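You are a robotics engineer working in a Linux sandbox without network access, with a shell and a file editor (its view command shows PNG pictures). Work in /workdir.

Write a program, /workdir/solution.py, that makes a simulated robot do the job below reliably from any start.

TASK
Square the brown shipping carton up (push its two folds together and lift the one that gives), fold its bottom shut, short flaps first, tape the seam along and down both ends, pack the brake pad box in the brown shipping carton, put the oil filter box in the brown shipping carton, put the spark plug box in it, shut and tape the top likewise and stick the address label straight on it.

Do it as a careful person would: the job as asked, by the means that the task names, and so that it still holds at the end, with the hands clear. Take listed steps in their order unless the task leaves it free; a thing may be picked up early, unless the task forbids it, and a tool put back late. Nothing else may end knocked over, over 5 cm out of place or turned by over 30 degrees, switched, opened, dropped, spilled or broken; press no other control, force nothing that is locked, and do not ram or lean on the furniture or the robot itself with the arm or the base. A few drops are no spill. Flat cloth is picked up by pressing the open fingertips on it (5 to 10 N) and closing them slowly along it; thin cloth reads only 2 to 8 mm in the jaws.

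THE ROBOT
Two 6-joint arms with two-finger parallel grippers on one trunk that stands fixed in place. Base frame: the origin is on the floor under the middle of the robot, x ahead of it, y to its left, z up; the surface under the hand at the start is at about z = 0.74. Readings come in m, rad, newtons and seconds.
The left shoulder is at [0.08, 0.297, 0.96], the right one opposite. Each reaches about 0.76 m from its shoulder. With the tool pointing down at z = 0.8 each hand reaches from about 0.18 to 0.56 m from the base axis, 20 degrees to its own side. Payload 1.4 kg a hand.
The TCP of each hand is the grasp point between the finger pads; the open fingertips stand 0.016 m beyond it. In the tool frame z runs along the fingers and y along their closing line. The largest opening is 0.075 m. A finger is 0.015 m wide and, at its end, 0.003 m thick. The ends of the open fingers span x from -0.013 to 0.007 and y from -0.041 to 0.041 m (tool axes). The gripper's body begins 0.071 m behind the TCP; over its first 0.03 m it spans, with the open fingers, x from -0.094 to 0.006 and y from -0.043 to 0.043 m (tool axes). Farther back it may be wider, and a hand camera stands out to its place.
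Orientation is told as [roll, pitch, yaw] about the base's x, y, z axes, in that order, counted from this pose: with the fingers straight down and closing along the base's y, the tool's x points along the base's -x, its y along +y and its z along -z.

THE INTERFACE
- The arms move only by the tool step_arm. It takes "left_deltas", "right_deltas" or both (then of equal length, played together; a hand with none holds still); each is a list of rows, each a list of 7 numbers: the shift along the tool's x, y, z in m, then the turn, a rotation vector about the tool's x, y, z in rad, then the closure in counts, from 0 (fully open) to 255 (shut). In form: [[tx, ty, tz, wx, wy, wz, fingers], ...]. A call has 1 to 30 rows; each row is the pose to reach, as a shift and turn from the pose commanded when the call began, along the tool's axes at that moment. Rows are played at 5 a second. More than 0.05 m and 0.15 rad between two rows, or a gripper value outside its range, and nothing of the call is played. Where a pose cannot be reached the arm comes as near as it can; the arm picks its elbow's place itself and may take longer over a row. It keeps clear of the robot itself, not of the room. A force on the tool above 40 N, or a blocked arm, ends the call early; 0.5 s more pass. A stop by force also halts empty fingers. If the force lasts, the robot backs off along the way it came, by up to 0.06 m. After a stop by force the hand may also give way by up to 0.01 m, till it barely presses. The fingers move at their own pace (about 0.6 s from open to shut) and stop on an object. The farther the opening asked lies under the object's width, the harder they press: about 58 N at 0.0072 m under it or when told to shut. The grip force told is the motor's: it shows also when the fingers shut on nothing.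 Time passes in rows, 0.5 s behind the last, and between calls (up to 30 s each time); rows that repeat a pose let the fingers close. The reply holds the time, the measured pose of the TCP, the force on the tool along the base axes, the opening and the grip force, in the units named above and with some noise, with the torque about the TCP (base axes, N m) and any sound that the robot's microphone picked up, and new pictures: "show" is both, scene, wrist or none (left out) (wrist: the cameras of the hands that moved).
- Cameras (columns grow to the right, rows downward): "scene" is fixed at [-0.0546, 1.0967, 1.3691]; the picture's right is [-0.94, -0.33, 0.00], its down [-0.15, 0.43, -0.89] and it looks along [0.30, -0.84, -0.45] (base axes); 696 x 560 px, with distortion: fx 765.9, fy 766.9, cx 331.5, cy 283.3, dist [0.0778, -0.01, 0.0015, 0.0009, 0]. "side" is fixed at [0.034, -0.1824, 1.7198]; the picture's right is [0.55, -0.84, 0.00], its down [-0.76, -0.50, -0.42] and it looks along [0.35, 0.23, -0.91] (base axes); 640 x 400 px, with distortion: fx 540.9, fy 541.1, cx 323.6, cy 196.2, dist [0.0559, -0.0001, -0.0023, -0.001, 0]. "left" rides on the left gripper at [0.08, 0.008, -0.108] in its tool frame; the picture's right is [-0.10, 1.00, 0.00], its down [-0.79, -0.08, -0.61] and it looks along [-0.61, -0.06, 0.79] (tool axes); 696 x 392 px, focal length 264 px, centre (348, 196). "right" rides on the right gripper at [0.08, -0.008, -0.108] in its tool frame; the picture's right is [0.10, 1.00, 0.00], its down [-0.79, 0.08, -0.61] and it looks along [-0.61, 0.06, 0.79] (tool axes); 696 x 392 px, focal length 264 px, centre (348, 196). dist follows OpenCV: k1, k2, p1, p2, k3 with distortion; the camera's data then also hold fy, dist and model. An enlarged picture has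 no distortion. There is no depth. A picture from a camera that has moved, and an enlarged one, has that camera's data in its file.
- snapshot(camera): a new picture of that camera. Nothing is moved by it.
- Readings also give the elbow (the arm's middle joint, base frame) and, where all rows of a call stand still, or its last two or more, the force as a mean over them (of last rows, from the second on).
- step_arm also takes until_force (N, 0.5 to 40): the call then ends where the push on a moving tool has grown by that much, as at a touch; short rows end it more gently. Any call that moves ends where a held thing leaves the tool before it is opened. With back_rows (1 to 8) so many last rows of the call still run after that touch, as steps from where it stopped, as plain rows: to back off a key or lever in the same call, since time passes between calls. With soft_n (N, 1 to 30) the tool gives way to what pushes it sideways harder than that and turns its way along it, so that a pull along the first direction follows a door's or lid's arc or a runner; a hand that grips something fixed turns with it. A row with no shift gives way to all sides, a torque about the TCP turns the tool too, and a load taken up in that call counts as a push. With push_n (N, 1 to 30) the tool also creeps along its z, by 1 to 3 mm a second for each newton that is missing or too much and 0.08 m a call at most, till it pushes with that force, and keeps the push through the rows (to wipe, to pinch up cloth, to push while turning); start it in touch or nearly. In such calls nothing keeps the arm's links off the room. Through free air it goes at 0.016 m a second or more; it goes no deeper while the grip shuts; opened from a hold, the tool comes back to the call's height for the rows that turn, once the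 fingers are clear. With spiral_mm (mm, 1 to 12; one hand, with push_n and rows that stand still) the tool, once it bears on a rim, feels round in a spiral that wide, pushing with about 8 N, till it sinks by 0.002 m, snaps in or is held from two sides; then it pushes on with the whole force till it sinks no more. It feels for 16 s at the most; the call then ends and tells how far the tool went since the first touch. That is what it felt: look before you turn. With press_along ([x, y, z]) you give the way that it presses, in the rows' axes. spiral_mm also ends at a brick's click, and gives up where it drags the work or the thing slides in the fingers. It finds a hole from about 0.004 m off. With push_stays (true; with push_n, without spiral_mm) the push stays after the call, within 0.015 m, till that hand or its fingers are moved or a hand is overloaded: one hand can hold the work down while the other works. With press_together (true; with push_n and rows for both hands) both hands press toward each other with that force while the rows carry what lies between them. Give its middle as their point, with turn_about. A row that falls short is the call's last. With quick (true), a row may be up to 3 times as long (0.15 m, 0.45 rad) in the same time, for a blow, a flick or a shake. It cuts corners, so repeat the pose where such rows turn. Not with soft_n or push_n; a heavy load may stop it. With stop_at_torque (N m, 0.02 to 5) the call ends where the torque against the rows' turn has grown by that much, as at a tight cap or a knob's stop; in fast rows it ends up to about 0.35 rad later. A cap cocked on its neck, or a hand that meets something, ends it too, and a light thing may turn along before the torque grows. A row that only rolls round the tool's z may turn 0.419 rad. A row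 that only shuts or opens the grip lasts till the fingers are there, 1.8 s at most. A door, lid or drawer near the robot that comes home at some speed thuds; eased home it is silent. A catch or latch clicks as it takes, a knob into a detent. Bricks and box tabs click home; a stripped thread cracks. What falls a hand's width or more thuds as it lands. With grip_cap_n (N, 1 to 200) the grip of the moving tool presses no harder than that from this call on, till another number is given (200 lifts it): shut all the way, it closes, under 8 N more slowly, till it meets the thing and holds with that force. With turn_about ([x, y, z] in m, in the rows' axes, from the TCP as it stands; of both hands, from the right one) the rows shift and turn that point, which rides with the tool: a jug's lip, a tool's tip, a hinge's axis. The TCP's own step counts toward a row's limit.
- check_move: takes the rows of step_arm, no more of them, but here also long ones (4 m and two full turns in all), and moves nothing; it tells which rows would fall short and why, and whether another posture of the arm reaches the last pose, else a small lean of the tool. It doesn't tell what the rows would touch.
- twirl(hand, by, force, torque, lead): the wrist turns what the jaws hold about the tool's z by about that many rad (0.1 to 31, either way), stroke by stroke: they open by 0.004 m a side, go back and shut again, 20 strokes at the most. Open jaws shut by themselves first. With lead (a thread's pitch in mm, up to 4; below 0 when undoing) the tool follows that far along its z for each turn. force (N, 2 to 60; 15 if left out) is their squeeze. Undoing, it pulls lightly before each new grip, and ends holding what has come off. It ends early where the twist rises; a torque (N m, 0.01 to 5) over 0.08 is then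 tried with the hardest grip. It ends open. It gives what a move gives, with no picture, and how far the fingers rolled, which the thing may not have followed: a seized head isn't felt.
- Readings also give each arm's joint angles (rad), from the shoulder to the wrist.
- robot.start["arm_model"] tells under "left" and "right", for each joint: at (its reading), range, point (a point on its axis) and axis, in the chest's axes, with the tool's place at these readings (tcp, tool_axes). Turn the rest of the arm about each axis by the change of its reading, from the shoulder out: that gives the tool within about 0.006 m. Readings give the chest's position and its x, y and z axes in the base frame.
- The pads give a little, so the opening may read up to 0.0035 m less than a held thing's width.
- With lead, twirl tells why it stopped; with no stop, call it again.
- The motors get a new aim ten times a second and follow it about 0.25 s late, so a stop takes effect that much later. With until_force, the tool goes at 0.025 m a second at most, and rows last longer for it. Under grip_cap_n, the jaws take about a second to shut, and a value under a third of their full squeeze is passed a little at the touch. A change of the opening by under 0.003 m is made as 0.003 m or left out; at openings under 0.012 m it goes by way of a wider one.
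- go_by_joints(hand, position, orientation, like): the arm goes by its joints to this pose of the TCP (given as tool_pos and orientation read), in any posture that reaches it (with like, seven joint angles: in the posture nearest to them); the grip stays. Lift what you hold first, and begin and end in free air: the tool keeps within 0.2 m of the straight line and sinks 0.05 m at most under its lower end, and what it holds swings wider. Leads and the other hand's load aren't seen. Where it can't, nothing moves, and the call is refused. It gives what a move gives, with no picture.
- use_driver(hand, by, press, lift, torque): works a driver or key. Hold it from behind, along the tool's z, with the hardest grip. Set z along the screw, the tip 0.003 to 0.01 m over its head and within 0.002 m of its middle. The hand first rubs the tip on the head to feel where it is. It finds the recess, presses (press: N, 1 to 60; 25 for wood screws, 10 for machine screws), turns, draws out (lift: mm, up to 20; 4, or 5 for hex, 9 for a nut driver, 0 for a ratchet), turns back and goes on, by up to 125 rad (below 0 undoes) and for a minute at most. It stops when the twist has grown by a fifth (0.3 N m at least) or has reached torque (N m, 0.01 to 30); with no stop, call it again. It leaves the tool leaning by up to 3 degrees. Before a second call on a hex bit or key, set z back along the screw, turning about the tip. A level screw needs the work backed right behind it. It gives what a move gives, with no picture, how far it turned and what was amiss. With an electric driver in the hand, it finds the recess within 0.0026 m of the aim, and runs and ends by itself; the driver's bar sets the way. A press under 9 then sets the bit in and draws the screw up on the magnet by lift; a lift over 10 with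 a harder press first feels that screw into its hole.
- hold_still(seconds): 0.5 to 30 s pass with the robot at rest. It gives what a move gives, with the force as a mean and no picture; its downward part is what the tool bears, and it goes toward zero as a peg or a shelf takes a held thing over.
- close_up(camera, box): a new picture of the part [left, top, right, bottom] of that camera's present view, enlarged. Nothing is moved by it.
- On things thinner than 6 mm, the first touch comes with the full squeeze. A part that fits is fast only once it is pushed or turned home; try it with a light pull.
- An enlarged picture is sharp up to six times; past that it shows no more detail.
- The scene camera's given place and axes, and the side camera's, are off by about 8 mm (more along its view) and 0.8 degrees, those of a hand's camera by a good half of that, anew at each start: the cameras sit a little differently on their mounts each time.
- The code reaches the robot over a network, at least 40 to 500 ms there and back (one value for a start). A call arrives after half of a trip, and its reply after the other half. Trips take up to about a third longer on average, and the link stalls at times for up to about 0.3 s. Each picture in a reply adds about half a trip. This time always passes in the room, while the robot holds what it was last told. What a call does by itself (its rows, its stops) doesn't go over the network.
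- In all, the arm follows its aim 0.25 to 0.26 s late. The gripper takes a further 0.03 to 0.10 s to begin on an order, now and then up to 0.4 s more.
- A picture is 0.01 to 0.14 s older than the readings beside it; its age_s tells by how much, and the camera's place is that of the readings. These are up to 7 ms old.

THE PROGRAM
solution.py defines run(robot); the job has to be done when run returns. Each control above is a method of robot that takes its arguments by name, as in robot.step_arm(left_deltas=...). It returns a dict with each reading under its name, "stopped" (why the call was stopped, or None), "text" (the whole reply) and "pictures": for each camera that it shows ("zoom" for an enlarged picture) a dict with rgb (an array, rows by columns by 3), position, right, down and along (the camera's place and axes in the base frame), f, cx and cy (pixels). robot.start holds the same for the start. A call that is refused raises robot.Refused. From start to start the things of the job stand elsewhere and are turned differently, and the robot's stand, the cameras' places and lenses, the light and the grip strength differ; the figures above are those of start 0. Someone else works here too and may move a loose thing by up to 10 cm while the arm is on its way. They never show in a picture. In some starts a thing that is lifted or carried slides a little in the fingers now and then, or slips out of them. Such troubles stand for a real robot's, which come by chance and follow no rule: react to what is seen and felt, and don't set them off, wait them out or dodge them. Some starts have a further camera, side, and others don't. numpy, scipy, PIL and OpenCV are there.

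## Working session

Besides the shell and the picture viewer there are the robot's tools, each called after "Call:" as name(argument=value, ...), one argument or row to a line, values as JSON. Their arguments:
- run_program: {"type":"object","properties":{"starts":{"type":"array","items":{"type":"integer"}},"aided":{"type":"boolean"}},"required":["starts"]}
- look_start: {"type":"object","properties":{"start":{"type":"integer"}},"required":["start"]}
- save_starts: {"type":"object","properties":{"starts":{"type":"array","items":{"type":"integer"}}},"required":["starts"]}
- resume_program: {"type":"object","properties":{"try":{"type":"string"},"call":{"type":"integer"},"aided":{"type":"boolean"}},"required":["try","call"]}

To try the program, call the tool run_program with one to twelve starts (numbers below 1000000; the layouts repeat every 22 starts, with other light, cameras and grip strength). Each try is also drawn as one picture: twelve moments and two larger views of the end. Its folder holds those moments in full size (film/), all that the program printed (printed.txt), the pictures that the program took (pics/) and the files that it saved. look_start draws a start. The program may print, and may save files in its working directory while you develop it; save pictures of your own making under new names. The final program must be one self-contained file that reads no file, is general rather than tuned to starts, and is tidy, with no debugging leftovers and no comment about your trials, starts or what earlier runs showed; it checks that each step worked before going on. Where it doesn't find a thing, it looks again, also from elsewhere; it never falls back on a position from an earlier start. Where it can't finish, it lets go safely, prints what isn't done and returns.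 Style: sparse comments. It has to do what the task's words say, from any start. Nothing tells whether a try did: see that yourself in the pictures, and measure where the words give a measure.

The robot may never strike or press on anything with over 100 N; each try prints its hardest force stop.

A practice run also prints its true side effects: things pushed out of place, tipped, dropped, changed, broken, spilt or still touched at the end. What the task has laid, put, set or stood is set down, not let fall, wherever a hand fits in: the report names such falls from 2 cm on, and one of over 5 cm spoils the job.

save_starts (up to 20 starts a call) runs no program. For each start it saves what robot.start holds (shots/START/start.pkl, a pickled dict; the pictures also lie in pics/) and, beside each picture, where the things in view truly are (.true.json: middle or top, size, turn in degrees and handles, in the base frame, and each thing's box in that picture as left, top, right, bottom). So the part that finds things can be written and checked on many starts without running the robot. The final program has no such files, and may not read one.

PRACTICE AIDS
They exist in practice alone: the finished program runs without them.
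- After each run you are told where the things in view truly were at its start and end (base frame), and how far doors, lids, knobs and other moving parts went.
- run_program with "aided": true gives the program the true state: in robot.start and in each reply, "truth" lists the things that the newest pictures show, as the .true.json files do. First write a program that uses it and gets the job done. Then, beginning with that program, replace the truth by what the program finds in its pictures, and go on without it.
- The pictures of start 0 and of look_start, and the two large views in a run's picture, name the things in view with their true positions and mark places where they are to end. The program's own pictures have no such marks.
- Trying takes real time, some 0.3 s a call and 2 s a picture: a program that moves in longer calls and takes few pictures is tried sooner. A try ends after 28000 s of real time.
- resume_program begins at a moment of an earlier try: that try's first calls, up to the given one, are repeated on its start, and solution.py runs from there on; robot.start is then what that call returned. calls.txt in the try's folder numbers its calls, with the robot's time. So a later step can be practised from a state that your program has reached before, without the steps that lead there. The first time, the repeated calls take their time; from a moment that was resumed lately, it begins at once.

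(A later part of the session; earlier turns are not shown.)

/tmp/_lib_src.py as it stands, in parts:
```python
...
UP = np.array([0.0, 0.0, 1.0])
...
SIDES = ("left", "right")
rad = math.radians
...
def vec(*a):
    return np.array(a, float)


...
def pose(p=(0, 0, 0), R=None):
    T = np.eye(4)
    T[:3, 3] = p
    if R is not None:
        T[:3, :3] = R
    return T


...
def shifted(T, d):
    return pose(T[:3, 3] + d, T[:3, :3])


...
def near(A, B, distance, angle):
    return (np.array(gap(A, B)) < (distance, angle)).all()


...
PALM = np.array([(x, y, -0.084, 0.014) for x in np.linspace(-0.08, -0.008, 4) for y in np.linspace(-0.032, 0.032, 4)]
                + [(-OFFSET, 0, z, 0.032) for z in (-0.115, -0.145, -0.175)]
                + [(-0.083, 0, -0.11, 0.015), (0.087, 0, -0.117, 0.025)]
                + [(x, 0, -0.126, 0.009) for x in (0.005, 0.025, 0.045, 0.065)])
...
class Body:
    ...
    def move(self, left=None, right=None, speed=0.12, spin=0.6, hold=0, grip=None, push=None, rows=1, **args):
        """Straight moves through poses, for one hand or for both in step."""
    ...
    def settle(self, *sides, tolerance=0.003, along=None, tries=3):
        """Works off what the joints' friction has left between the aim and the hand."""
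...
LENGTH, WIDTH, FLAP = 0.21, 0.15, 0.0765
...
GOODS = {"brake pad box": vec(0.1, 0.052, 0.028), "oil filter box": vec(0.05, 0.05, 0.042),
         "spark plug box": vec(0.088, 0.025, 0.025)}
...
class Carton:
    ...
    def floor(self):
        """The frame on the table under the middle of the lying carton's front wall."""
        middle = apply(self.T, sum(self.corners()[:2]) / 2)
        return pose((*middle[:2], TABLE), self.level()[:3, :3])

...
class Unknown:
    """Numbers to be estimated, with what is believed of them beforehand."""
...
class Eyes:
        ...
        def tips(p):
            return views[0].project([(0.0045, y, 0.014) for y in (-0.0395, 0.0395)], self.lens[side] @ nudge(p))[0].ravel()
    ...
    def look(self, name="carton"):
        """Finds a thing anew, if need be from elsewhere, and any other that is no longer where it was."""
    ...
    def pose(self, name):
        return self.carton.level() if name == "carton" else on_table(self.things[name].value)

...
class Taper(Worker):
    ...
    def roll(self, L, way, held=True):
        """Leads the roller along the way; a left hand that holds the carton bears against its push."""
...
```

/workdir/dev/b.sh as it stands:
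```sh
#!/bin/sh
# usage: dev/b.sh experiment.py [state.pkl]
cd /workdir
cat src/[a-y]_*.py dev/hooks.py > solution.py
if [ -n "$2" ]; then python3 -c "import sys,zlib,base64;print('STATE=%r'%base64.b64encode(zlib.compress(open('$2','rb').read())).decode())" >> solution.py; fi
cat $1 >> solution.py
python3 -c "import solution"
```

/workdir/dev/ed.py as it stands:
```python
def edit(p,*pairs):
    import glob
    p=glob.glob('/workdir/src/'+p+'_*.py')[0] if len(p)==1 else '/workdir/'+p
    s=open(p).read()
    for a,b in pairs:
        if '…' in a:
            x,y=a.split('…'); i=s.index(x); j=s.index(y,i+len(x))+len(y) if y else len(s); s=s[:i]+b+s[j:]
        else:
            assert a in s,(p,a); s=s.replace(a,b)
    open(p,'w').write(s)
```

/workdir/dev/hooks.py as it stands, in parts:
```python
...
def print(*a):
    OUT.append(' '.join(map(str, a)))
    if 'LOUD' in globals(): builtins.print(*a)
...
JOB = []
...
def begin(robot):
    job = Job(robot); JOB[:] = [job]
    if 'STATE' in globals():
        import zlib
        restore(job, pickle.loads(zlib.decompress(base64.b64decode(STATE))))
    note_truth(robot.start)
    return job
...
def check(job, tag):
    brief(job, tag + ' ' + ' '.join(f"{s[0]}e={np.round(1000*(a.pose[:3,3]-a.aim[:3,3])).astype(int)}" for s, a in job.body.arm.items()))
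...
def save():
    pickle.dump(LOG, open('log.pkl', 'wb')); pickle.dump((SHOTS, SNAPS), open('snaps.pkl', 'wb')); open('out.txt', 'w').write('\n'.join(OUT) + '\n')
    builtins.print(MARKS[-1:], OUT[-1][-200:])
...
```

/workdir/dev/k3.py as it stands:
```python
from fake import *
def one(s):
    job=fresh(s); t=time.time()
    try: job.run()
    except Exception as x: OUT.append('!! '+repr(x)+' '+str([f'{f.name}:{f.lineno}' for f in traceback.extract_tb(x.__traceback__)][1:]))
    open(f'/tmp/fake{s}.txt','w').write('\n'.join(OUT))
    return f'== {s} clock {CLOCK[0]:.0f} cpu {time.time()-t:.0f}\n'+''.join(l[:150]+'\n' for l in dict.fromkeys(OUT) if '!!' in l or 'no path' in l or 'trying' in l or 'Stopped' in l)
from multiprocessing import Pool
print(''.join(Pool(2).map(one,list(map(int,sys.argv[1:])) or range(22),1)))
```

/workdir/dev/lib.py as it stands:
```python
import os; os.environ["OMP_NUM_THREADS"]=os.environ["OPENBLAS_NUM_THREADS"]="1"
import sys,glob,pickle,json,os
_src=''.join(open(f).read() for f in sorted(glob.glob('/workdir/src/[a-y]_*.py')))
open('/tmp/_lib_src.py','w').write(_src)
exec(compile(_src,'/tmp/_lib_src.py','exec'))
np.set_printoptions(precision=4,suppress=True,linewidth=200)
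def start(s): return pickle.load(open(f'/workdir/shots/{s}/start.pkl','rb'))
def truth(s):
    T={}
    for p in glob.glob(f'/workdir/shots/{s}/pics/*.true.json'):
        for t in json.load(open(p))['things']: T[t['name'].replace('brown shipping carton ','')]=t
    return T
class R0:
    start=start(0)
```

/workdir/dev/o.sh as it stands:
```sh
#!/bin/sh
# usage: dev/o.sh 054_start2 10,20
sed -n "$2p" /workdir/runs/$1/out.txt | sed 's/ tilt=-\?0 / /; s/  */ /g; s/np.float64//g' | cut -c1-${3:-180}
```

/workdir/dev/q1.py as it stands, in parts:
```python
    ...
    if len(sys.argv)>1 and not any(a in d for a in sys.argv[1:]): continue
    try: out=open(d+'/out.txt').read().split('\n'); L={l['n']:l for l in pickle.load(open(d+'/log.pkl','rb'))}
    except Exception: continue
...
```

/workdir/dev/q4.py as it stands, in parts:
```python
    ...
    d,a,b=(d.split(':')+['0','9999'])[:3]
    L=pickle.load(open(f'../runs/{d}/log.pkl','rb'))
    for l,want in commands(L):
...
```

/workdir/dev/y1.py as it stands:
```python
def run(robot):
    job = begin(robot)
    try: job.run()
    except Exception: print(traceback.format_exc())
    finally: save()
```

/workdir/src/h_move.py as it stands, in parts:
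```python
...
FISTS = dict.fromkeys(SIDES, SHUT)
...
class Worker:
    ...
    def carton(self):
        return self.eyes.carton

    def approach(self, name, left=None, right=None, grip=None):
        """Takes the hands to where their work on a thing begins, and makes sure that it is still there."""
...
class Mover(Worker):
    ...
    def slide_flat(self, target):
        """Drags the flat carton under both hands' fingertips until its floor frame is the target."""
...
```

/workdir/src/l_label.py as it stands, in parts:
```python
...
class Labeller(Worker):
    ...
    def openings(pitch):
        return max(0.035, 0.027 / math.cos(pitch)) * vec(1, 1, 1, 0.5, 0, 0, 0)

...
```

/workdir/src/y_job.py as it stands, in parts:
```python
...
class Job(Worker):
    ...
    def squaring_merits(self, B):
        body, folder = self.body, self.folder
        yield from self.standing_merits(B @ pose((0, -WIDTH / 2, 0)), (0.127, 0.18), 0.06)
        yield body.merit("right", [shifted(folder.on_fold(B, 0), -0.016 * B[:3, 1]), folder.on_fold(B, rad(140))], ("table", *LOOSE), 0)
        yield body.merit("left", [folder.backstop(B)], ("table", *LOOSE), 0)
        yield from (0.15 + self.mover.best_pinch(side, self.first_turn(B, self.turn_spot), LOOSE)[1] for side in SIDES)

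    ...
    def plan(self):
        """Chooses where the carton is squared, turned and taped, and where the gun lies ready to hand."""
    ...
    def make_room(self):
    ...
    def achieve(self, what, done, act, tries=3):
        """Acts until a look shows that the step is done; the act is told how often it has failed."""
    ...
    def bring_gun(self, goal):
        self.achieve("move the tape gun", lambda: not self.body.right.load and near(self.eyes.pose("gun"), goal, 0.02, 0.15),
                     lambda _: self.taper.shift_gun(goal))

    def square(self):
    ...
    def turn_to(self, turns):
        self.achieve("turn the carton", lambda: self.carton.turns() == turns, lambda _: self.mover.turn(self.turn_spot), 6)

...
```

```bash
cd /workdir/dev; python3 - <<'E'
from ed import edit
edit('l',('LABEL / 2)[1] > 0.75','LABEL / 2)[1] > 0.85'))
edit('y',('''            self.achieve("slide the flat carton", lambda: self.carton.angle > rad(12) or near(self.carton.floor(), self.flat_spot, 0.03, 0.15)
                         and min(self.squaring_merits(self.carton.floor())) > self.flat_merit / 2, lambda _: self.mover.slide_flat(self.flat_spot))
''','''            if self.carton.angle > rad(12):
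                self.make_room(self.carton.floor())
            else:
                self.make_room(self.flat_spot)
                self.achieve("slide the flat carton", lambda: near(self.carton.floor(), self.flat_spot, 0.03, 0.15)
                             and min(self.squaring_merits(self.carton.floor())) > self.flat_merit / 2, lambda _: self.mover.slide_flat(self.flat_spot))
'''),('''    def make_room(self):
        B, target = self.carton.floor(), self.flat_spot
''','''    def make_room(self, target):
        """Clears the way for a carton that is to be squared on the target."""
        B = self.carton.floor()
'''),('''        self.bring_gun(self.gun_station)
        self.make_room()
''','''        self.bring_gun(self.gun_station)
'''),('"find the things and make room"','"find the things"'))
E
grep -n -B2 -A1 "leant" ../runs/05[56]_start*/out.txt | sed 's/..\/runs\///; s/  */ /g; s/\/out.txt//' | cut -c1-230; cat q4.py
```

```text
055_start14-169-MARK 13_place 379 t 520.0
055_start14-170- no path left 0.0s start other arm 0.031 goal other arm -0.022 slack 0.75
055_start14:171: msg 380 the left forearm leant on something, up to 9 N
055_start14-172-see 34 #386 carton 0.82 0 0 0 0 0 0 0 0 0 -1 0 0 0 2s
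--
055_start14-209- msg 432 right hand out of reach, approached as far as the arm can: row 4 (row 4: the arm would meet the other arm; short by 0.006 m and 0.017 rad)
055_start14-210-#434 0.16 -0.02 read=[-12 162 -40] true=[-15 174 -37]: th=87 fb=90 bb=90 lb=90 rb=90 c=[ 436 -108 866] yaw=39 turn=90 tilt=0 FL=[-2 1 2] FR=[ 1 0 -2]
055_start14:211: msg 435 the left forearm leant on something, up to 9 N
055_start14-212-#435 0.19 0.02 read=[-39 173 -30] true=[-39 185 -32]: th=87 fb=90 bb=90 lb=90 rb=90 c=[ 437 -107 866] yaw=39 turn=90 tilt=0 FL=[-3 -2 11] FR=[ -4 -5 -16]
055_start14-213- msg 436 right hand out of reach, approached as far as the arm can: row 1 (row 1: the arm would meet the other arm; short by 0.008 m and 0.017 rad)
055_start14:214: msg 436 the left forearm leant on something, up to 9 N
055_start14-215- STOP 437 stopped (left hand): the arm was blocked (arm near the other arm); the commanded pose is n
055_start14:216: msg 437 the left forearm leant on something, up to 9 N
055_start14-217- msg 439 left hand out of reach, approached as far as the arm can: row 2 (row 2: the arm would meet the other arm; short by 0.007 m and 0.017 rad)
--
055_start14-253-anchor 0.035814459673536345 [-0.604 -0.7198 -0.342 ]
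055_start14-254-#500 0.105 0.012 read=[ -1 116 4] true=[ 4 125 5]: th=87 fb=90 bb=90 lb=90 rb=90 c=[ 443 -115 866] yaw=37 turn=90 tilt=0 FL=[-1 1 13] FR=[ 0 -5 -8]
055_start14:255: msg 501 the left forearm leant on something, up to 5 N
055_start14-256-#501 0.124 0.008 read=[ -8 121 3] true=[ -3 130 4]: th=87 fb=90 bb=90 lb=90 rb=90 c=[ 443 -115 866] yaw=37 turn=90 tilt=0 FL=[ 1 0 14] FR=[ -3 -10 -6]
055_start14:257: msg 502 the left forearm leant on something, up to 6 N
055_start14-258-#502 0.121 -0.008 read=[ 0 115 -10] true=[ 8 126 -8]: th=87 fb=90 bb=90 lb=90 rb=90 c=[ 444 -114 866] yaw=38 turn=90 tilt=-0 FL=[ 0 -1 14] FR=[-3 2 -2]
--
055_start14-264- msg 509 left hand out of reach, approached as far as the arm can: row 4 (row 4: the arm would meet the other arm; short by 0.016 m and 0.052 rad)
055_start14-265- msg 509 right hand out of reach, approached as far as the arm can: row 4 (row 4: the arm would meet the other arm; short by 0.008 m and 0.017 rad)
055_start14:266: msg 512 the left forearm leant on something, up to 5 N
055_start14-267-#512 0.16 -0.02 read=[-11 162 -37] true=[-10 176 -37]: th=87 fb=90 bb=90 lb=90 rb=90 c=[ 443 -115 866] yaw=37 turn=90 tilt=0 FL=[ 2 0 13] FR=[ -1 -2 -11]
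055_start14:268: msg 513 the left forearm leant on something, up to 10 N
055_start14-269-#513 0.19 0.02 read=[-42 173 -36] true=[-31 187 -41]: th=87 fb=90 bb=90 lb=90 rb=90 c=[ 444 -115 866] yaw=38 turn=90 tilt=0 FL=[-2 0 12] FR=[ -6 -6 -18]
055_start14-270- STOP 514 stopped in row 6 (left hand): the arm was blocked; the commanded pose is now the measured 
055_start14:271: msg 514 the left forearm leant on something, up to 19 N
055_start14-272-trying to tape the seam: stopped in row 6 (left hand): the arm was blocked; the commanded pose is now the measured one
--
056_start11-239-#562 inside le=[ 7 -4 -10] re=[-2 2 1]: th=87 lt=-27 rt=-15 c=[427 39 792] yaw=-1 turn=-90 tilt=-0 FL=[ 7 -7 -2] FR=[ 3 -1 1]
056_start11-240-set down [0.0001 0.0031 0.0105]
056_start11:241: msg 565 the left forearm leant on something, up to 5 N
056_start11:242: msg 566 the left forearm leant on something, up to 4 N
056_start11-243-#567 packed le=[1 0 1] re=[-2 2 1]: th=87 lt=-26 rt=-15 c=[422 31 792] yaw=3 turn=-90 tilt=0 FL=[ 4 -4 0] FR=[4 0 1]
--
056_start14-321-#749 0.19 0.02 read=[ 0 202 15] true=[ 1 212 16]: th=88 ft=90 bt=90 lt=90 rt=90 c=[ 421 -100 792] yaw=38 turn=-90 tilt=-0 FL=[-2 0 14] FR=[ 0 0 -8]
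056_start14-322-#750 0.21 0.04 read=[-17 209 15] true=[-15 221 15]: th=88 ft=90 bt=90 lt=90 rt=90 c=[ 421 -100 792] yaw=38 turn=-90 tilt=-0 FL=[-2 0 14] FR=[ -1 0 -12]
056_start14:323: msg 751 the left forearm leant on something, up to 5 N
056_start14-324-shift gun 1.0
import sys
from lib import *
def commands(L):
    cmd={}
    for l in L:
        r=l['r']
        if 'left_tool_pos' not in r: continue
        want={}
        for s in SIDES:
            told=pose(r[s+'_tool_pos'],Rotation.from_euler("xyz", r[s+"_orientation"]).as_matrix()@DOWN_POSE)
            cmd.setdefault(s,told)
            if l['name']=='go_by_joints' and l['kw']['hand']==s: cmd[s]=pose(l['kw']['position'],Rotation.from_euler("xyz", l['kw']["orientation"]).as_matrix()@DOWN_POSE)
            elif s+'_deltas' in l['kw']:
                d=l['kw'][s+'_deltas'][-1]; cmd[s]=cmd[s]@pose(d[:3],rot(d[3:6]))
            want[s]=cmd[s]
            if r.get('stopped'): cmd[s]=told
        yield l,want
def apart(T,r):
    B=[arm_balls(s,solve(s,T[s])[0],hand_balls(r[s+'_grip_width']),True) for s in SIDES]
    D=np.linalg.norm(B[0][0][0][:,None]-B[1][0][0],axis=2)-B[0][1][:,None]-B[1][1]
    i,j=np.unravel_index(D.argmin(),D.shape); return round(D.min(),3),int(i),int(j)
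if __name__=='__main__':
  for d in sys.argv[1:]:
    d,a,b=(d.split(':')+['0','9999'])[:3]
    L=pickle.load(open(f'../runs/{d}/log.pkl','rb'))
    for l,want in commands(L):
        r=l['r']; m=[x for x in r['text'].split('\n') if 'out of reach' in x or 'blocked' in x or 'leant' in x]
        if int(a)<=l['n']<=int(b) and l['name']=='step_arm' and (m or apart(want,r)[0]<0.03): print(d,l['n'],'cmd',*apart(want,r),'is',*apart(l['pose'],r),'|'.join(re.sub(r'hand out of reach.*?\(|stopped in|; the comm.*','',x)[:70] for x in m))
```

```bash
cd /workdir; grep -h -A1 "heard:.*snap" runs/05[56]_start*/out.txt | grep -v "heard\|^--" | awk '{print $2,$3}' | sort | uniq -c; grep -h "redder" runs/05[56]_start*/out.txt | sed 's/\.0//g; s/redder//' | tr '\n' ' '; sh dev/o.sh 056_start14 312,323 150
```

```text
      1 -0.119 -0.02
     22 0.121 -0.028
      8 0.121 -0.047
      5 0.19 0.02
 [11 23 21 19 20 18 19]  [15 20 19 16 13 16 17]  [15 25 22 19 19 18 20]  [7 26 22 19 19 20 21]  [14 18 26 23 23 22 16]  [16 15 22 22 22 21 22]  [16 23 21 19 20 19 22]  [14 20 26 20 20 19 19]  [14 24 19 17 18 19 19]  [9 19 22 18 20 21 23]  [15 21 21 19 17 19 19]  [11 23 21 20 18 18 19]  [12 23 25 22 20 20 22]  [14 19 25 20 21 22 22]  [-- 24 20 20 19 19 20]  [9 24 21 19 20 20 23]  [13 23 20 19 18 20 20]  [10 24 21 19 18 21 23]  [12 23 22 23 22 22 17]  [15 21 22 22 21 21 22]  [13 24 22 21 20 21 21]  [10 23 22 21 21 21 22]  [-- 24 19 19 18 17 19]  [15 19 22 19 19 19 21]  [13 23 18 16 16 17 19]  [12 20 19 15 16 20 21] anchor 0.35948083221765026 [-0.604 -0.7198 -0.342 ]
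#742 0.105 0.012 read=[ 0 115 4] true=[ 1 120 5]: th=88 ft=90 bt=90 lt=90 rt=90 c=[ 421 -100 792] yaw=38 turn=-90 FL=[-3 2 15] FR=[-2 -5 -4]
#743 0.124 0.008 read=[ 1 131 3] true=[ 5 136 3]: th=88 ft=90 bt=90 lt=90 rt=90 c=[ 421 -100 792] yaw=38 turn=-90 FL=[ 0 0 14] FR=[ 0 -6 -3]
#744 0.121 -0.008 read=[ -6 118 -15] true=[ -2 127 -15]: th=88 ft=90 bt=90 lt=90 rt=90 c=[ 421 -100 792] yaw=38 turn=-90 FL=[ 0 -1 13] FR=[-2 2 -1]
 msg 745 heard: rip, snap
#745 0.121 -0.028 read=[ -2 118 -32] true=[ 1 125 -32]: th=88 ft=90 bt=90 lt=90 rt=90 c=[ 421 -100 792] yaw=38 turn=-90 FL=[ 1 -2 13] FR=[-6 3 1]
#746 0.121 -0.047 read=[ 2 118 -51] true=[ 4 127 -51]: th=88 ft=90 bt=90 lt=90 rt=90 c=[ 421 -100 792] yaw=38 turn=-90 FL=[ 1 -2 13] FR=[-4 5 -2]
#747 0.135 -0.047 read=[ 4 134 -47] true=[ 7 142 -48]: th=88 ft=90 bt=90 lt=90 rt=90 c=[ 421 -100 792] yaw=38 turn=-90 FL=[-3 -2 14] FR=[ 1 -6 -3]
#748 0.16 -0.02 read=[ 4 165 -22] true=[ 6 174 -23]: th=88 ft=90 bt=90 lt=90 rt=90 c=[ 421 -100 792] yaw=38 turn=-90 FL=[ 1 0 14] FR=[ 0 1 -8]
#749 0.19 0.02 read=[ 0 202 15] true=[ 1 212 16]: th=88 ft=90 bt=90 lt=90 rt=90 c=[ 421 -100 792] yaw=38 turn=-90 FL=[-2 0 14] FR=[ 0 0 -8]
#750 0.21 0.04 read=[-17 209 15] true=[-15 221 15]: th=88 ft=90 bt=90 lt=90 rt=90 c=[ 421 -100 792] yaw=38 turn=-90 FL=[-2 0 14] FR=[ -1 0 -12]
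 msg 751 the left forearm leant on something, up to 5 N
```

```bash
cd /workdir/dev; python3 - <<'E'
from ed import edit
edit('j',('''        self.roll(L, self.FAR_END + self.CUT)
''','''        body.heard.clear()
        self.roll(L, self.FAR_END)
        for row in self.CUT:
            self.roll(L, [row])
            if "snap" in body.heard:
                break
'''),('CUT = [(0.135, -0.047, 42, 0, 0),','CUT = [(0.143, -0.045, 42, 0, 0),'))
E
cat > x21.py <<'E'
def run(robot):
    job = begin(robot)
    try:
        job.eyes.look(); job.square(); job.turn_to(1)
    except Exception: print(traceback.format_exc())
    finally: save()
E
ls ../runs/056_start1/state_03*; sh b.sh dev/x21.py runs/056_start1/state_03_slide.pkl
```

```text
../runs/056_start1/state_03_slide.pkl
```

Call:
resume_program(
  try="runs/056_start1",
  call=175,
  aided=true,
)

```text
start 1: the program crashed; ended at 237 s after 0 calls; force stops 0; side effects: none; picture: runs/058_start1/film.png
truly, at the start (base frame, m): brown shipping carton middle [0.407, -0.108, 0.742], turned -88.0 degrees; brake pad box middle [0.44, 0.07, 0.754], turned -83.0 degrees; brown shipping carton inside top [0.362, -0.11, 0.818], turned -88.0 degrees; oil filter box middle [0.578, -0.116, 0.761], turned -14.0 degrees; spark plug box middle [0.307, 0.151, 0.752], turned -37.0 degrees; address label middle [0.513, -0.46, 0.815], turned -88.0 degrees; brown shipping carton back bottom flap middle [0.323, -0.261, 0.751], turned to 0.0 degrees (shut 90.0, open 0.0); brown shipping carton right bottom flap middle [0.328, -0.291, 0.744], turned to -0.0 degrees (shut 90.0, open 0.0); brown shipping carton back wall middle [0.412, -0.258, 0.751], turned to 178.0 degrees (shut 90.0, open 0.0); brown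 shipping carton left bottom flap middle [0.321, -0.081, 0.748], turned to 0.0 degrees (shut 90.0, open 0.0); brown shipping carton right wall middle [0.413, -0.289, 0.744], turned to 2.0 degrees (shut 90.0, open 0.0); brown shipping carton front bottom flap middle [0.318, -0.111, 0.742], turned to 0.0 degrees (shut 90.0, open 0.0); brown shipping carton left wall middle [0.406, -0.078, 0.748], turned to 2.0 degrees (shut 90.0, open 0.0); brown shipping carton back top flap middle [0.501, -0.255, 0.751], turned to 0.0 degrees (shut 90.0, open 0.0); brown shipping carton right top flap middle [0.498, -0.286, 0.744], turned to -0.0 degrees (shut 90.0, open 0.0); brown shipping carton left top flap middle [0.491, -0.076, 0.748], turned to 0.0 degrees (shut 90.0, open 0.0)
truly, at the end (base frame, m): brown shipping carton middle [0.42, 0.205, 0.742], turned -98.0 degrees; brake pad box middle [0.375, 0.367, 0.754], turned -95.0 degrees; brown shipping carton inside top [0.376, 0.211, 0.818], turned -98.0 degrees; oil filter box middle [0.469, 0.343, 0.761], turned 92.0 degrees; spark plug box middle [0.561, 0.335, 0.752], turned -95.0 degrees; address label middle [0.513, -0.46, 0.815], turned -88.0 degrees; brown shipping carton left wall middle [0.425, 0.242, 0.776], turned to 24.0 degrees (shut 90.0, open 0.0); brown shipping carton left bottom flap middle [0.341, 0.253, 0.776], turned to 0.2 degrees (shut 90.0, open 0.0); brown shipping carton left top flap middle [0.509, 0.231, 0.776], turned to 0.0 degrees (shut 90.0, open 0.0); brown shipping carton front bottom flap middle [0.332, 0.216, 0.742], turned to 0.0 degrees (shut 90.0, open 0.0); brown shipping carton front top flap middle [0.508, 0.193, 0.742], turned to 0.0 degrees (shut 90.0, open 0.0); brown shipping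 carton back wall middle [0.402, 0.069, 0.807], turned to 156.0 degrees (shut 90.0, open 0.0); brown shipping carton back bottom flap middle [0.314, 0.081, 0.807], turned to -0.0 degrees (shut 90.0, open 0.0); brown shipping carton back top flap middle [0.49, 0.057, 0.807], turned to 0.0 degrees (shut 90.0, open 0.0); brown shipping carton right wall middle [0.397, 0.032, 0.772], turned to 24.0 degrees (shut 90.0, open 0.0); brown shipping carton right top flap middle [0.481, 0.021, 0.772], turned to -0.0 degrees (shut 90.0, open 0.0)
truly, parts that move: brown shipping carton back bottom flap turns from 90 (shut) to 0 (open) degrees: 0 at the start, 0 to 0 on the way, -0 at the end; brown shipping carton right bottom flap turns from 90 (shut) to 0 (open) degrees: -0 at the start, -0 to -0 on the way, -0 at the end; brown shipping carton back wall turns from 90 (shut) to 0 (open) degrees: 178 at the start, 87.5 to 178 on the way, 156 at the end; brown shipping carton left bottom flap turns from 90 (shut) to 0 (open) degrees: 0 at the start, 0 to 0.2 on the way, 0.2 at the end; brown shipping carton right wall turns from 90 (shut) to 0 (open) degrees: 2 at the start, 2 to 92.5 on the way, 24 at the end; brown shipping carton front bottom flap turns from 90 (shut) to 0 (open) degrees: 0 at the start, 0 to 0 on the way, 0 at the end; brown shipping carton left wall turns from 90 (shut) to 0 (open) degrees: 2 at the start, 2 to 92.5 on the way, 24 at the end; brown shipping carton back top flap turns from 90 (shut) to 0 (open) degrees: 0 at the start, 0 to 0 on the way, 0 at the end
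Traceback (most recent call last):
  File "solution.py", line 2509, in run
    job = begin(robot)
  File "solution.py", line 2395, in begin
    restore(job, pickle.loads(zlib.decompress(base64.b64decode(STATE))))
    ~~~~~~~^^^^^^^^^^^^^^^^^^^^^^^^^^^^^^^^^^^^^^^^^^^^^^^^^^^^^^^^^^^^^
  File "solution.py", line 2389, in restore
    vars(job.body).update(unplain(d['body'])); vars(job).update(unplain(d['job'])); job.eyes.restore(d['eyes'])
                                                                                    ~~~~~~~~~~~~~~~~^^^^^^^^^^^
  File "solution.py", line 2436, in eyes_restore
    for n, u in us.items(): vars(getattr(e, g)[n]).update(u)
                                 ~~~~~~~~~~~~~^^^
KeyError: 'scene'
```

```bash
cd /workdir/dev; python3 - <<'E'
from ed import edit
edit('dev/hooks.py',("vars(getattr(e, g)[n]).update(u)","vars(getattr(e, g).setdefault(n, Unknown(np.zeros(6), 0.005))).update(u)"),
("    job = Job(robot); JOB[:] = [job]\n","    if 'left_tool_pos' not in robot.start: robot.start.update(robot.hold_still(seconds=0.5)); robot.start.setdefault('pictures', {})\n    job = Job(robot); JOB[:] = [job]\n"))
E
sh b.sh dev/x21.py runs/056_start1/state_03_slide.pkl
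```

```text
(no output)
```

Call:
resume_program(
  try="runs/056_start1",
  call=175,
  aided=true,
)

```text
start 1: the program ran to its end; ended at 1946 s after 1329 calls; force stops 0; side effects: none; picture: runs/059_start1/film.png
truly, at the start (base frame, m): brown shipping carton middle [0.407, -0.108, 0.742], turned -88.0 degrees; brake pad box middle [0.44, 0.07, 0.754], turned -83.0 degrees; brown shipping carton inside top [0.362, -0.11, 0.818], turned -88.0 degrees; oil filter box middle [0.578, -0.116, 0.761], turned -14.0 degrees; spark plug box middle [0.307, 0.151, 0.752], turned -37.0 degrees; address label middle [0.513, -0.46, 0.815], turned -88.0 degrees; brown shipping carton back bottom flap middle [0.323, -0.261, 0.751], turned to 0.0 degrees (shut 90.0, open 0.0); brown shipping carton right bottom flap middle [0.328, -0.291, 0.744], turned to -0.0 degrees (shut 90.0, open 0.0); brown shipping carton back wall middle [0.412, -0.258, 0.751], turned to 178.0 degrees (shut 90.0, open 0.0); brown shipping carton left bottom flap middle [0.321, -0.081, 0.748], turned to 0.0 degrees (shut 90.0, open 0.0); brown shipping carton right wall middle [0.413, -0.289, 0.744], turned to 2.0 degrees (shut 90.0, open 0.0); brown shipping carton front bottom flap middle [0.318, -0.111, 0.742], turned to 0.0 degrees (shut 90.0, open 0.0); brown shipping carton left wall middle [0.406, -0.078, 0.748], turned to 2.0 degrees (shut 90.0, open 0.0); brown shipping carton back top flap middle [0.501, -0.255, 0.751], turned to 0.0 degrees (shut 90.0, open 0.0); brown shipping carton right top flap middle [0.498, -0.286, 0.744], turned to -0.0 degrees (shut 90.0, open 0.0); brown shipping carton left top flap middle [0.491, -0.076, 0.748], turned to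 0.0 degrees (shut 90.0, open 0.0)
truly, at the end (base frame, m): brown shipping carton middle [0.419, 0.201, 0.742], turned -97.0 degrees; brake pad box middle [0.622, 0.221, 0.754], turned -30.0 degrees; brown shipping carton inside top [0.375, 0.206, 0.818], turned -97.0 degrees; oil filter box middle [0.469, 0.343, 0.761], turned 92.0 degrees; spark plug box middle [0.59, 0.369, 0.752], turned -30.0 degrees; address label middle [0.513, -0.46, 0.815], turned -88.0 degrees; brown shipping carton left top flap middle [0.508, 0.228, 0.776], turned to 0.1 degrees (shut 90.0, open 0.0); brown shipping carton front top flap middle [0.507, 0.19, 0.742], turned to 0.0 degrees (shut 90.0, open 0.0); brown shipping carton left wall middle [0.423, 0.238, 0.776], turned to 24.3 degrees (shut 90.0, open 0.0); brown shipping carton back top flap middle [0.491, 0.055, 0.807], turned to 0.0 degrees (shut 90.0, open 0.0); brown shipping carton right top flap middle [0.483, 0.018, 0.773], turned to -0.0 degrees (shut 90.0, open 0.0); brown shipping carton back wall middle [0.403, 0.065, 0.807], turned to 155.7 degrees (shut 90.0, open 0.0); brown shipping carton left bottom flap middle [0.339, 0.248, 0.776], turned to 0.2 degrees (shut 90.0, open 0.0); brown shipping carton right wall middle [0.398, 0.028, 0.773], turned to 24.3 degrees (shut 90.0, open 0.0); brown shipping carton front bottom flap middle [0.331, 0.211, 0.742], turned to 0.0 degrees (shut 90.0, open 0.0); brown shipping carton back bottom flap middle [0.314, 0.076, 0.807], turned to -0.0 degrees (shut 90.0, open 0.0)
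truly, parts that move: brown shipping carton back bottom flap turns from 90 (shut) to 0 (open) degrees: 0 at the start, 0 to 0 on the way, -0 at the end; brown shipping carton right bottom flap turns from 90 (shut) to 0 (open) degrees: -0 at the start, -0 to -0 on the way, -0 at the end; brown shipping carton back wall turns from 90 (shut) to 0 (open) degrees: 178 at the start, 155.7 to 178 on the way, 155.7 at the end; brown shipping carton left bottom flap turns from 90 (shut) to 0 (open) degrees: 0 at the start, 0 to 0.2 on the way, 0.2 at the end; brown shipping carton right wall turns from 90 (shut) to 0 (open) degrees: 2 at the start, 2 to 24.3 on the way, 24.3 at the end; brown shipping carton front bottom flap turns from 90 (shut) to 0 (open) degrees: 0 at the start, 0 to 0 on the way, 0 at the end; brown shipping carton left wall turns from 90 (shut) to 0 (open) degrees: 2 at the start, 2 to 24.3 on the way, 24.3 at the end; brown shipping carton back top flap turns from 90 (shut) to 0 (open) degrees: 0 at the start, 0 to 0 on the way, 0 at the end
[('03_slide', 175)] ~~~~^^^^^^^^^^^^^^^^^^^^^^^^^^^^^^^^^^^^^^^^^^^^^^^^^^^^^^^^^^^^^^^^^^
  File "solution.py", line 2203, in achieve
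    raise Failed(f"could not {what}")
<run_path>.Failed: could not square the carton
```

```bash
cd /workdir; grep "^park\|^shift\|^trying" runs/059_start1/out.txt | head -24 | cut -c1-100; grep -c "missed\|between" runs/059_start1/out.txt; grep -c "^shift" runs/059_start1/out.txt
```

```text
park brake pad box False 0 0.0
park oil filter box False 0 0.0
park spark plug box False 0 0.0
park brake pad box True 2 0.4487219517197007
shift brake pad box left 0 [0.65 0.22 0.74]
park brake pad box False 0 0.0
park oil filter box False 0 0.0
park spark plug box False 0 0.0
park brake pad box True 2 0.5
shift brake pad box left 0.2 [0.65 0.22 0.74]
trying to bring the goods to hand: stopped in row 2 (left hand): the held thing left the tool; the c
park brake pad box False 0 0.0
park oil filter box False 0 0.0
park spark plug box False 0 0.0
park brake pad box True 2 0.5333383885198227
shift brake pad box left 0 [0.65 0.22 0.74]
park brake pad box False 0 0.0
park oil filter box False 0 0.0
park spark plug box False 0 0.0
park brake pad box True 2 0.5
shift brake pad box left 0.2 [0.65 0.22 0.74]
park brake pad box False 0 0.0
park oil filter box False 0 0.0
park spark plug box False 0 0.0
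4
51
```

```bash
cd /workdir/dev; python3 - <<'E'
from ed import edit
edit('y',('''            if self.carton.angle > rad(12):…slide_flat(self.flat_spot))
''','''            self.park(zones)
            self.achieve("slide the flat carton", lambda: near(self.carton.floor(), self.flat_spot, 0.03, 0.15)
                         and min(self.squaring_merits(self.carton.floor())) > self.flat_merit / 2, lambda _: self.mover.slide_flat(self.flat_spot))
'''),('''        self.achieve("square the carton"''','''        zones = self.work_zones()
        self.achieve("square the carton"'''),
('''    def make_room(self, target):…self.carton.floor()
''','''    def work_zones(self):
        B, target = self.carton.floor(), self.flat_spot
'''),
('''        zones += [(hand @ pose(ball[:3]), np.full(3, ball[3] + 0.015)) for ball in PALM if ball[3] > 0.02]
        self.park(GOODS, zones)
''','''        return zones + [(hand @ pose(ball[:3]), np.full(3, ball[3] + 0.015)) for ball in PALM if ball[3] > 0.02]
'''),
('def park(self, names, zones):','def park(self, zones):'),('Moves these boxes','Moves the boxes'),('for name in names if self.in_the_way','for name in GOODS if self.in_the_way'),
('3 + 2 * len(names))','9)'),('if merit > 0.1:\n                    return packer','if merit > 0.1 and not (relay and plan[0] == "left"):\n                    return packer'))
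edit('h',('''        """Drags the flat carton under both hands' fingertips until its floor frame is the target."""
        body, B = self.body, self.carton.floor()
''','''        """Presses the carton flat and drags it under both hands' fingertips until its floor frame is the target."""
        body, B = self.body, self.carton.floor()
        arc = [WIDTH * B[:3, :3] @ vec(0, 1 - math.cos(a), math.sin(a)) for a in np.arange(self.carton.angle, 0.1, -0.15)]
'''),('''        self.approach("carton", *(shifted(tips[side], 0.025 * UP) for side in SIDES), grip=FISTS)
        for side in SIDES:
''','''        self.approach("carton", *(shifted(tips[side], sum(arc[:1]) + 0.025 * UP) for side in SIDES), grip=FISTS)
        if arc:
            body.move(*([shifted(tips[side], rise) for rise in arc] for side in SIDES), speed=0.05)
        for side in SIDES[::-1]:
'''))
E
grep -n "relay" ../src/y_job.py | cut -c1-150; grep -h "^park.*True" ../runs/05[2-6]_start*/out.txt -A1 | head; sh b.sh dev/x21.py runs/056_start1/state_03_slide.pkl
```

```text
92:            for relay, name in itertools.product((False, True), misplaced()):
93:                goals = [P for P in self.free_places(name, [] if relay else zones)
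94:                         if (max(packer.ease("left", name, P @ H) for H in packer.grasps(name, (30,))) if relay else packer.handy(name, P, self.tur
96:                print('park', name, relay, len(goals), merit)  # dev
97:                if merit > 0.1 and not (relay and plan[0] == "left"):
park oil filter box True 896 0.5
shift oil filter box right -0.2 [0.38 0.25 0.74]
--
park oil filter box True 872 0.5
shift oil filter box right -0.2 [0.38 0.25 0.74]
```

Call:
resume_program(
  try="runs/056_start1",
  call=175,
  aided=true,
)

```text
start 1: the program ran to its end; ended at 364 s after 96 calls; force stops 0; side effects: none; picture: runs/060_start1/film.png
truly, at the start (base frame, m): brown shipping carton middle [0.407, -0.108, 0.742], turned -88.0 degrees; brake pad box middle [0.44, 0.07, 0.754], turned -83.0 degrees; brown shipping carton inside top [0.362, -0.11, 0.818], turned -88.0 degrees; oil filter box middle [0.578, -0.116, 0.761], turned -14.0 degrees; spark plug box middle [0.307, 0.151, 0.752], turned -37.0 degrees; address label middle [0.513, -0.46, 0.815], turned -88.0 degrees; brown shipping carton back bottom flap middle [0.323, -0.261, 0.751], turned to 0.0 degrees (shut 90.0, open 0.0); brown shipping carton right bottom flap middle [0.328, -0.291, 0.744], turned to -0.0 degrees (shut 90.0, open 0.0); brown shipping carton back wall middle [0.412, -0.258, 0.751], turned to 178.0 degrees (shut 90.0, open 0.0); brown shipping carton left bottom flap middle [0.321, -0.081, 0.748], turned to 0.0 degrees (shut 90.0, open 0.0); brown shipping carton right wall middle [0.413, -0.289, 0.744], turned to 2.0 degrees (shut 90.0, open 0.0); brown shipping carton front bottom flap middle [0.318, -0.111, 0.742], turned to 0.0 degrees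 (shut 90.0, open 0.0); brown shipping carton left wall middle [0.406, -0.078, 0.748], turned to 2.0 degrees (shut 90.0, open 0.0); brown shipping carton back top flap middle [0.501, -0.255, 0.751], turned to 0.0 degrees (shut 90.0, open 0.0); brown shipping carton right top flap middle [0.498, -0.286, 0.744], turned to -0.0 degrees (shut 90.0, open 0.0); brown shipping carton left top flap middle [0.491, -0.076, 0.748], turned to 0.0 degrees (shut 90.0, open 0.0)
truly, at the end (base frame, m): brown shipping carton middle [0.405, 0.016, 0.866], turned -92.0 degrees; brake pad box middle [0.375, 0.367, 0.754], turned -95.0 degrees; brown shipping carton inside top [0.481, 0.013, 0.911], turned -92.0 degrees; oil filter box middle [0.469, 0.343, 0.761], turned 92.0 degrees; spark plug box middle [0.561, 0.335, 0.752], turned -95.0 degrees; address label middle [0.513, -0.46, 0.815], turned -88.0 degrees; brown shipping carton right wall middle [0.477, -0.097, 0.866], turned to 87.3 degrees (shut 90.0, open 0.0); brown shipping carton left wall middle [0.485, 0.116, 0.866], turned to 87.3 degrees (shut 90.0, open 0.0); brown shipping carton right bottom flap middle [0.477, -0.097, 0.951], turned to -0.1 degrees (shut 90.0, open 0.0); brown shipping carton left bottom flap middle [0.485, 0.116, 0.951], turned to 0.2 degrees (shut 90.0, open 0.0); brown shipping carton right top flap middle [0.477, -0.097, 0.782], turned to -0.1 degrees (shut 90.0, open 0.0); brown shipping carton left top flap middle [0.485, 0.116, 0.782], turned to 0.1 degrees (shut 90.0, open 0.0); brown shipping carton front bottom flap middle [0.405, 0.016, 0.955], turned to 0.9 degrees (shut 90.0, open 0.0); brown shipping carton front top flap middle [0.405, 0.016, 0.778], turned to 1.2 degrees (shut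 90.0, open 0.0); brown shipping carton back wall middle [0.558, 0.003, 0.866], turned to 92.7 degrees (shut 90.0, open 0.0); brown shipping carton back bottom flap middle [0.558, 0.003, 0.955], turned to 0.0 degrees (shut 90.0, open 0.0)
truly, parts that move: brown shipping carton back bottom flap turns from 90 (shut) to 0 (open) degrees: 0 at the start, 0 to 0.1 on the way, 0 at the end; brown shipping carton right bottom flap turns from 90 (shut) to 0 (open) degrees: -0 at the start, -0.1 to -0 on the way, -0.1 at the end; brown shipping carton back wall turns from 90 (shut) to 0 (open) degrees: 178 at the start, 45 to 178 on the way, 92.7 at the end; brown shipping carton left bottom flap turns from 90 (shut) to 0 (open) degrees: 0 at the start, 0 to 0.2 on the way, 0.2 at the end; brown shipping carton right wall turns from 90 (shut) to 0 (open) degrees: 2 at the start, 2 to 135 on the way, 87.3 at the end; brown shipping carton front bottom flap turns from 90 (shut) to 0 (open) degrees: 0 at the start, 0 to 1.1 on the way, 0.9 at the end; brown shipping carton left wall turns from 90 (shut) to 0 (open) degrees: 2 at the start, 2 to 135 on the way, 87.3 at the end; brown shipping carton back top flap turns from 90 (shut) to 0 (open) degrees: 0 at the start, 0 to 0.1 on the way, 0.1 at the end
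[('09_turn', 271)] MARK 09_turn 271 t 362.8
```

```bash
cd /workdir; sh dev/o.sh 060_start1 1,34 150
cd dev; sh b.sh dev/y1.py; timeout 560 python3 k3.py 2>&1 | tail -24 | cut -c1-150
```

```text
see 0 #179 carton 0.84 1 0 0 0 0 0 0 0 0 0 0 0 0 2s
MARK 04_bring 179 t 0
see 1 #185 carton 0.84 1 0 0 0 0 0 0 0 0 0 0 0 0 2s
see 2 #197 carton 0.82 1 1 0 0 0 0 0 0 0 0 0 0 0 3s
MARK 05_slide 197 t 262.9
see 3 #204 carton 0.74 1 0 0 0 0 0 0 0 0 0 0 0 0 2s
#214 open f=8 aim=2 angle=3.4 reach=-0.008 left=-0.001 le=[ 0 -1 0] re=[-2 8 3]: th=7 c=[397 -59 752] yaw=-2 turn=0 FL=[0 8 6] FR=[ 3 -9 -2]
#215 open f=12 aim=6 angle=6.9 reach=-0.008 left=-0.000 le=[-1 0 0] re=[-3 8 2]: th=10 c=[396 -58 757] yaw=-2 turn=-0 FL=[ 0 10 5] FR=[ 0 -10 -2]
#216 open f=15 aim=11 angle=13.3 reach=-0.009 left=-0.001 le=[ 0 -1 0] re=[-3 10 4]: th=16 c=[397 -56 764] yaw=-2 turn=0 FL=[ 0 12 3] FR=[ 0 -13 0]
#217 open f=18 aim=20 angle=31.1 reach=-0.024 left=-0.015 le=[ -5 -14 4] re=[-7 31 12]: th=44 c=[394 -54 799] yaw=-1 turn=-0 tilt=1 FL=[-1 4 1] FR=[ 0
see 4 #222 carton 0.68 1 0 0 0 0 0 0 0 0 -1 0 0 0 2s
see 4 #222 brake pad box 0.64 3 1 -2 1s
MARK 06_bring 222 t 294.2
MARK 07_slide 222 t 294.2
see 5 #228 carton 0.69 1 0 0 0 0 -1 0 0 0 -1 0 0 0 2s
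#234 open f=8 aim=20 angle=20.5 reach=-0.004 left=-0.001 le=[-1 -1 0] re=[-6 3 -1]: th=20 c=[393 -50 769] yaw=-1 turn=-0 FL=[1 5 4] FR=[ 0 -6 4]
#235 open f=12 aim=22 angle=21.8 reach=-0.004 left=-0.002 le=[-1 -2 0] re=[-6 3 -2]: th=21 c=[393 -50 770] yaw=-1 turn=-0 FL=[4 9 2] FR=[ 2 -9 0]
#236 open f=12 aim=24 angle=25.0 reach=-0.004 left=-0.001 le=[-1 -1 0] re=[-6 4 1]: th=24 c=[393 -48 774] yaw=-1 turn=-0 FL=[2 8 3] FR=[ 1 -10 -1]
#237 open f=12 aim=29 angle=30.2 reach=-0.003 left=-0.001 le=[-1 -1 0] re=[-5 4 1]: th=29 c=[394 -45 780] yaw=-1 turn=0 FL=[2 8 2] FR=[ 0 -10 2]
#238 open f=12 aim=37 angle=37.8 reach=-0.003 left=-0.001 le=[ 0 -1 0] re=[-5 4 0]: th=36 c=[394 -40 788] yaw=-1 turn=-0 FL=[2 8 2] FR=[ 0 -9 1]
#239 open f=12 aim=48 angle=50.1 reach=-0.001 left=-0.001 le=[ 0 -1 0] re=[-5 4 2]: th=49 c=[394 -30 800] yaw=-1 turn=0 FL=[0 6 2] FR=[ 0 -7 5]
#240 open f=12 aim=62 angle=64.2 reach=0.001 left=-0.001 le=[-1 -1 0] re=[-4 5 4]: th=63 c=[394 -15 811] yaw=-1 turn=0 FL=[2 6 3] FR=[ 0 -6 5]
#243 upright le=[5 1 5] re=[-3 5 2]: th=98 c=[395 31 818] yaw=-1 turn=0 FL=[ 1 1 -2] FR=[-2 -1 11]
#244 half le=[-3 0 5] re=[-4 6 0]: th=117 c=[395 54 810] yaw=-1 turn=0 FL=[ 1 0 -1] FR=[-2 1 8]
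#246 bent le=[-3 0 5] re=[ -4 -26 -7]: th=135 c=[399 71 796] yaw=-1 turn=0 FL=[ 0 -1 -3] FR=[-4 -6 8]
#248 free le=[-3 0 5] re=[ 4 -2 4]: th=85 c=[400 24 818] yaw=-1 turn=-0 FL=[ 1 0 -3] FR=[ 0 2 -1]
see 6 #252 carton 0.84 1 0 0 0 0 -1 0 0 0 -1 0 0 0 3s
MARK 08_square 252 t 334.4
turn by 85.41633763895341 0.4657595204294604
{'left': ((40, 62), (0.4657595204294604)), 'right': ((40, 62), (0.66894021145504))} 0.105
see 7 #258 carton 0.74 3 1 0 -2 0 -1 0 0 0 -1 0 0 0 2s
see 7 #258 spark plug box 0.41 0 -1 0 1s
#260 pinched le=[-2 -4 1] re=[1 3 0]: th=85 c=[399 23 818] yaw=-1 turn=-0 FL=[-1 4 2] FR=[ 0 -5 1]
#262 carried -0.000 le=[ 0 -2 -2] re=[ 4 -1 2]: th=87 c=[384 21 869] yaw=-1 turn=23 tilt=-2 FL=[ 0 5 -4] FR=[ 0 -5 -4]
== 6 clock 849 cpu 17
== 7 clock 874 cpu 14
== 8 clock 836 cpu 22
== 9 clock 831 cpu 11
== 10 clock 868 cpu 13
== 11 clock 873 cpu 13
== 12 clock 837 cpu 25
== 13 clock 851 cpu 13
== 14 clock 842 cpu 23
  no path right 0.0s start carton right 0.029 goal feeder label -0.005 slack 0.28
  no path right 0.0s start right base 0.166 goal feeder label -0.005 slack 0.28
trying to stick the label on: no free path for the arms
  no path right 0.0s start right base 0.174 goal feeder label -0.005 slack 0.28
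Stopped: could not stick the label on. Not done: stick the label on.
== 15 clock 849 cpu 16
== 16 clock 884 cpu 29
  no path left 0.0s start spark plug box 0.038 goal other arm -0.051 slack 0.72
== 17 clock 868 cpu 14
  no path left 0.0s start other arm 0.029 goal other arm -0.026 slack 0.84
== 18 clock 834 cpu 12
== 19 clock 852 cpu 11
== 20 clock 846 cpu 12
== 21 clock 840 cpu 22
```

```bash
cd /workdir/dev; python3 - <<'E'
from ed import edit
edit('l',('vec(1, 1, 1, 0.5, 0, 0, 0)','vec(1, 1, 1, 1, 0.5, 0, 0, 0)'),
('''        ends = [ends[0] - (0.03, 0, 0.005),…0.12)]
''','''        ends = [*(ends[0] - [(0.025, 0, -0.02), (0.025, 0, 0.005), (0.001, 0, 0.005)]), *ends[1:], *(ends[-1] + [(-0.02, 0, 0.04), (-0.02, 0, 0.12)])]
'''),
('''        body.move(right=poses[1], speed=0.03, hold=1)
        body.settle("right", tolerance=0.002)
        for T, opening in zip(poses[2:5], openings[2:]):''','''        for T in poses[1:3]:
            body.move(right=T, speed=0.03, hold=1)
            body.settle("right", tolerance=0.002)
        for T, opening in zip(poses[3:6], openings[3:]):'''),('poses[5:], speed','poses[6:], speed'),("            self.check('scoop')\n",""))
E
timeout 560 python3 k3.py 0 1 2 3 4 5 14 2>&1 | tail -24 | cut -c1-150; grep -h "^label [0-9]" /tmp/fake{0,4,14}.txt; sh b.sh dev/y1.py
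```

```text
== 0 clock 847 cpu 25
== 1 clock 857 cpu 14
== 2 clock 841 cpu 13
== 3 clock 855 cpu 12
== 4 clock 832 cpu 21
== 5 clock 860 cpu 21
== 14 clock 861 cpu 21

label 62.0 0.492
label 54.0 0.494
label 62.0 0.492
```

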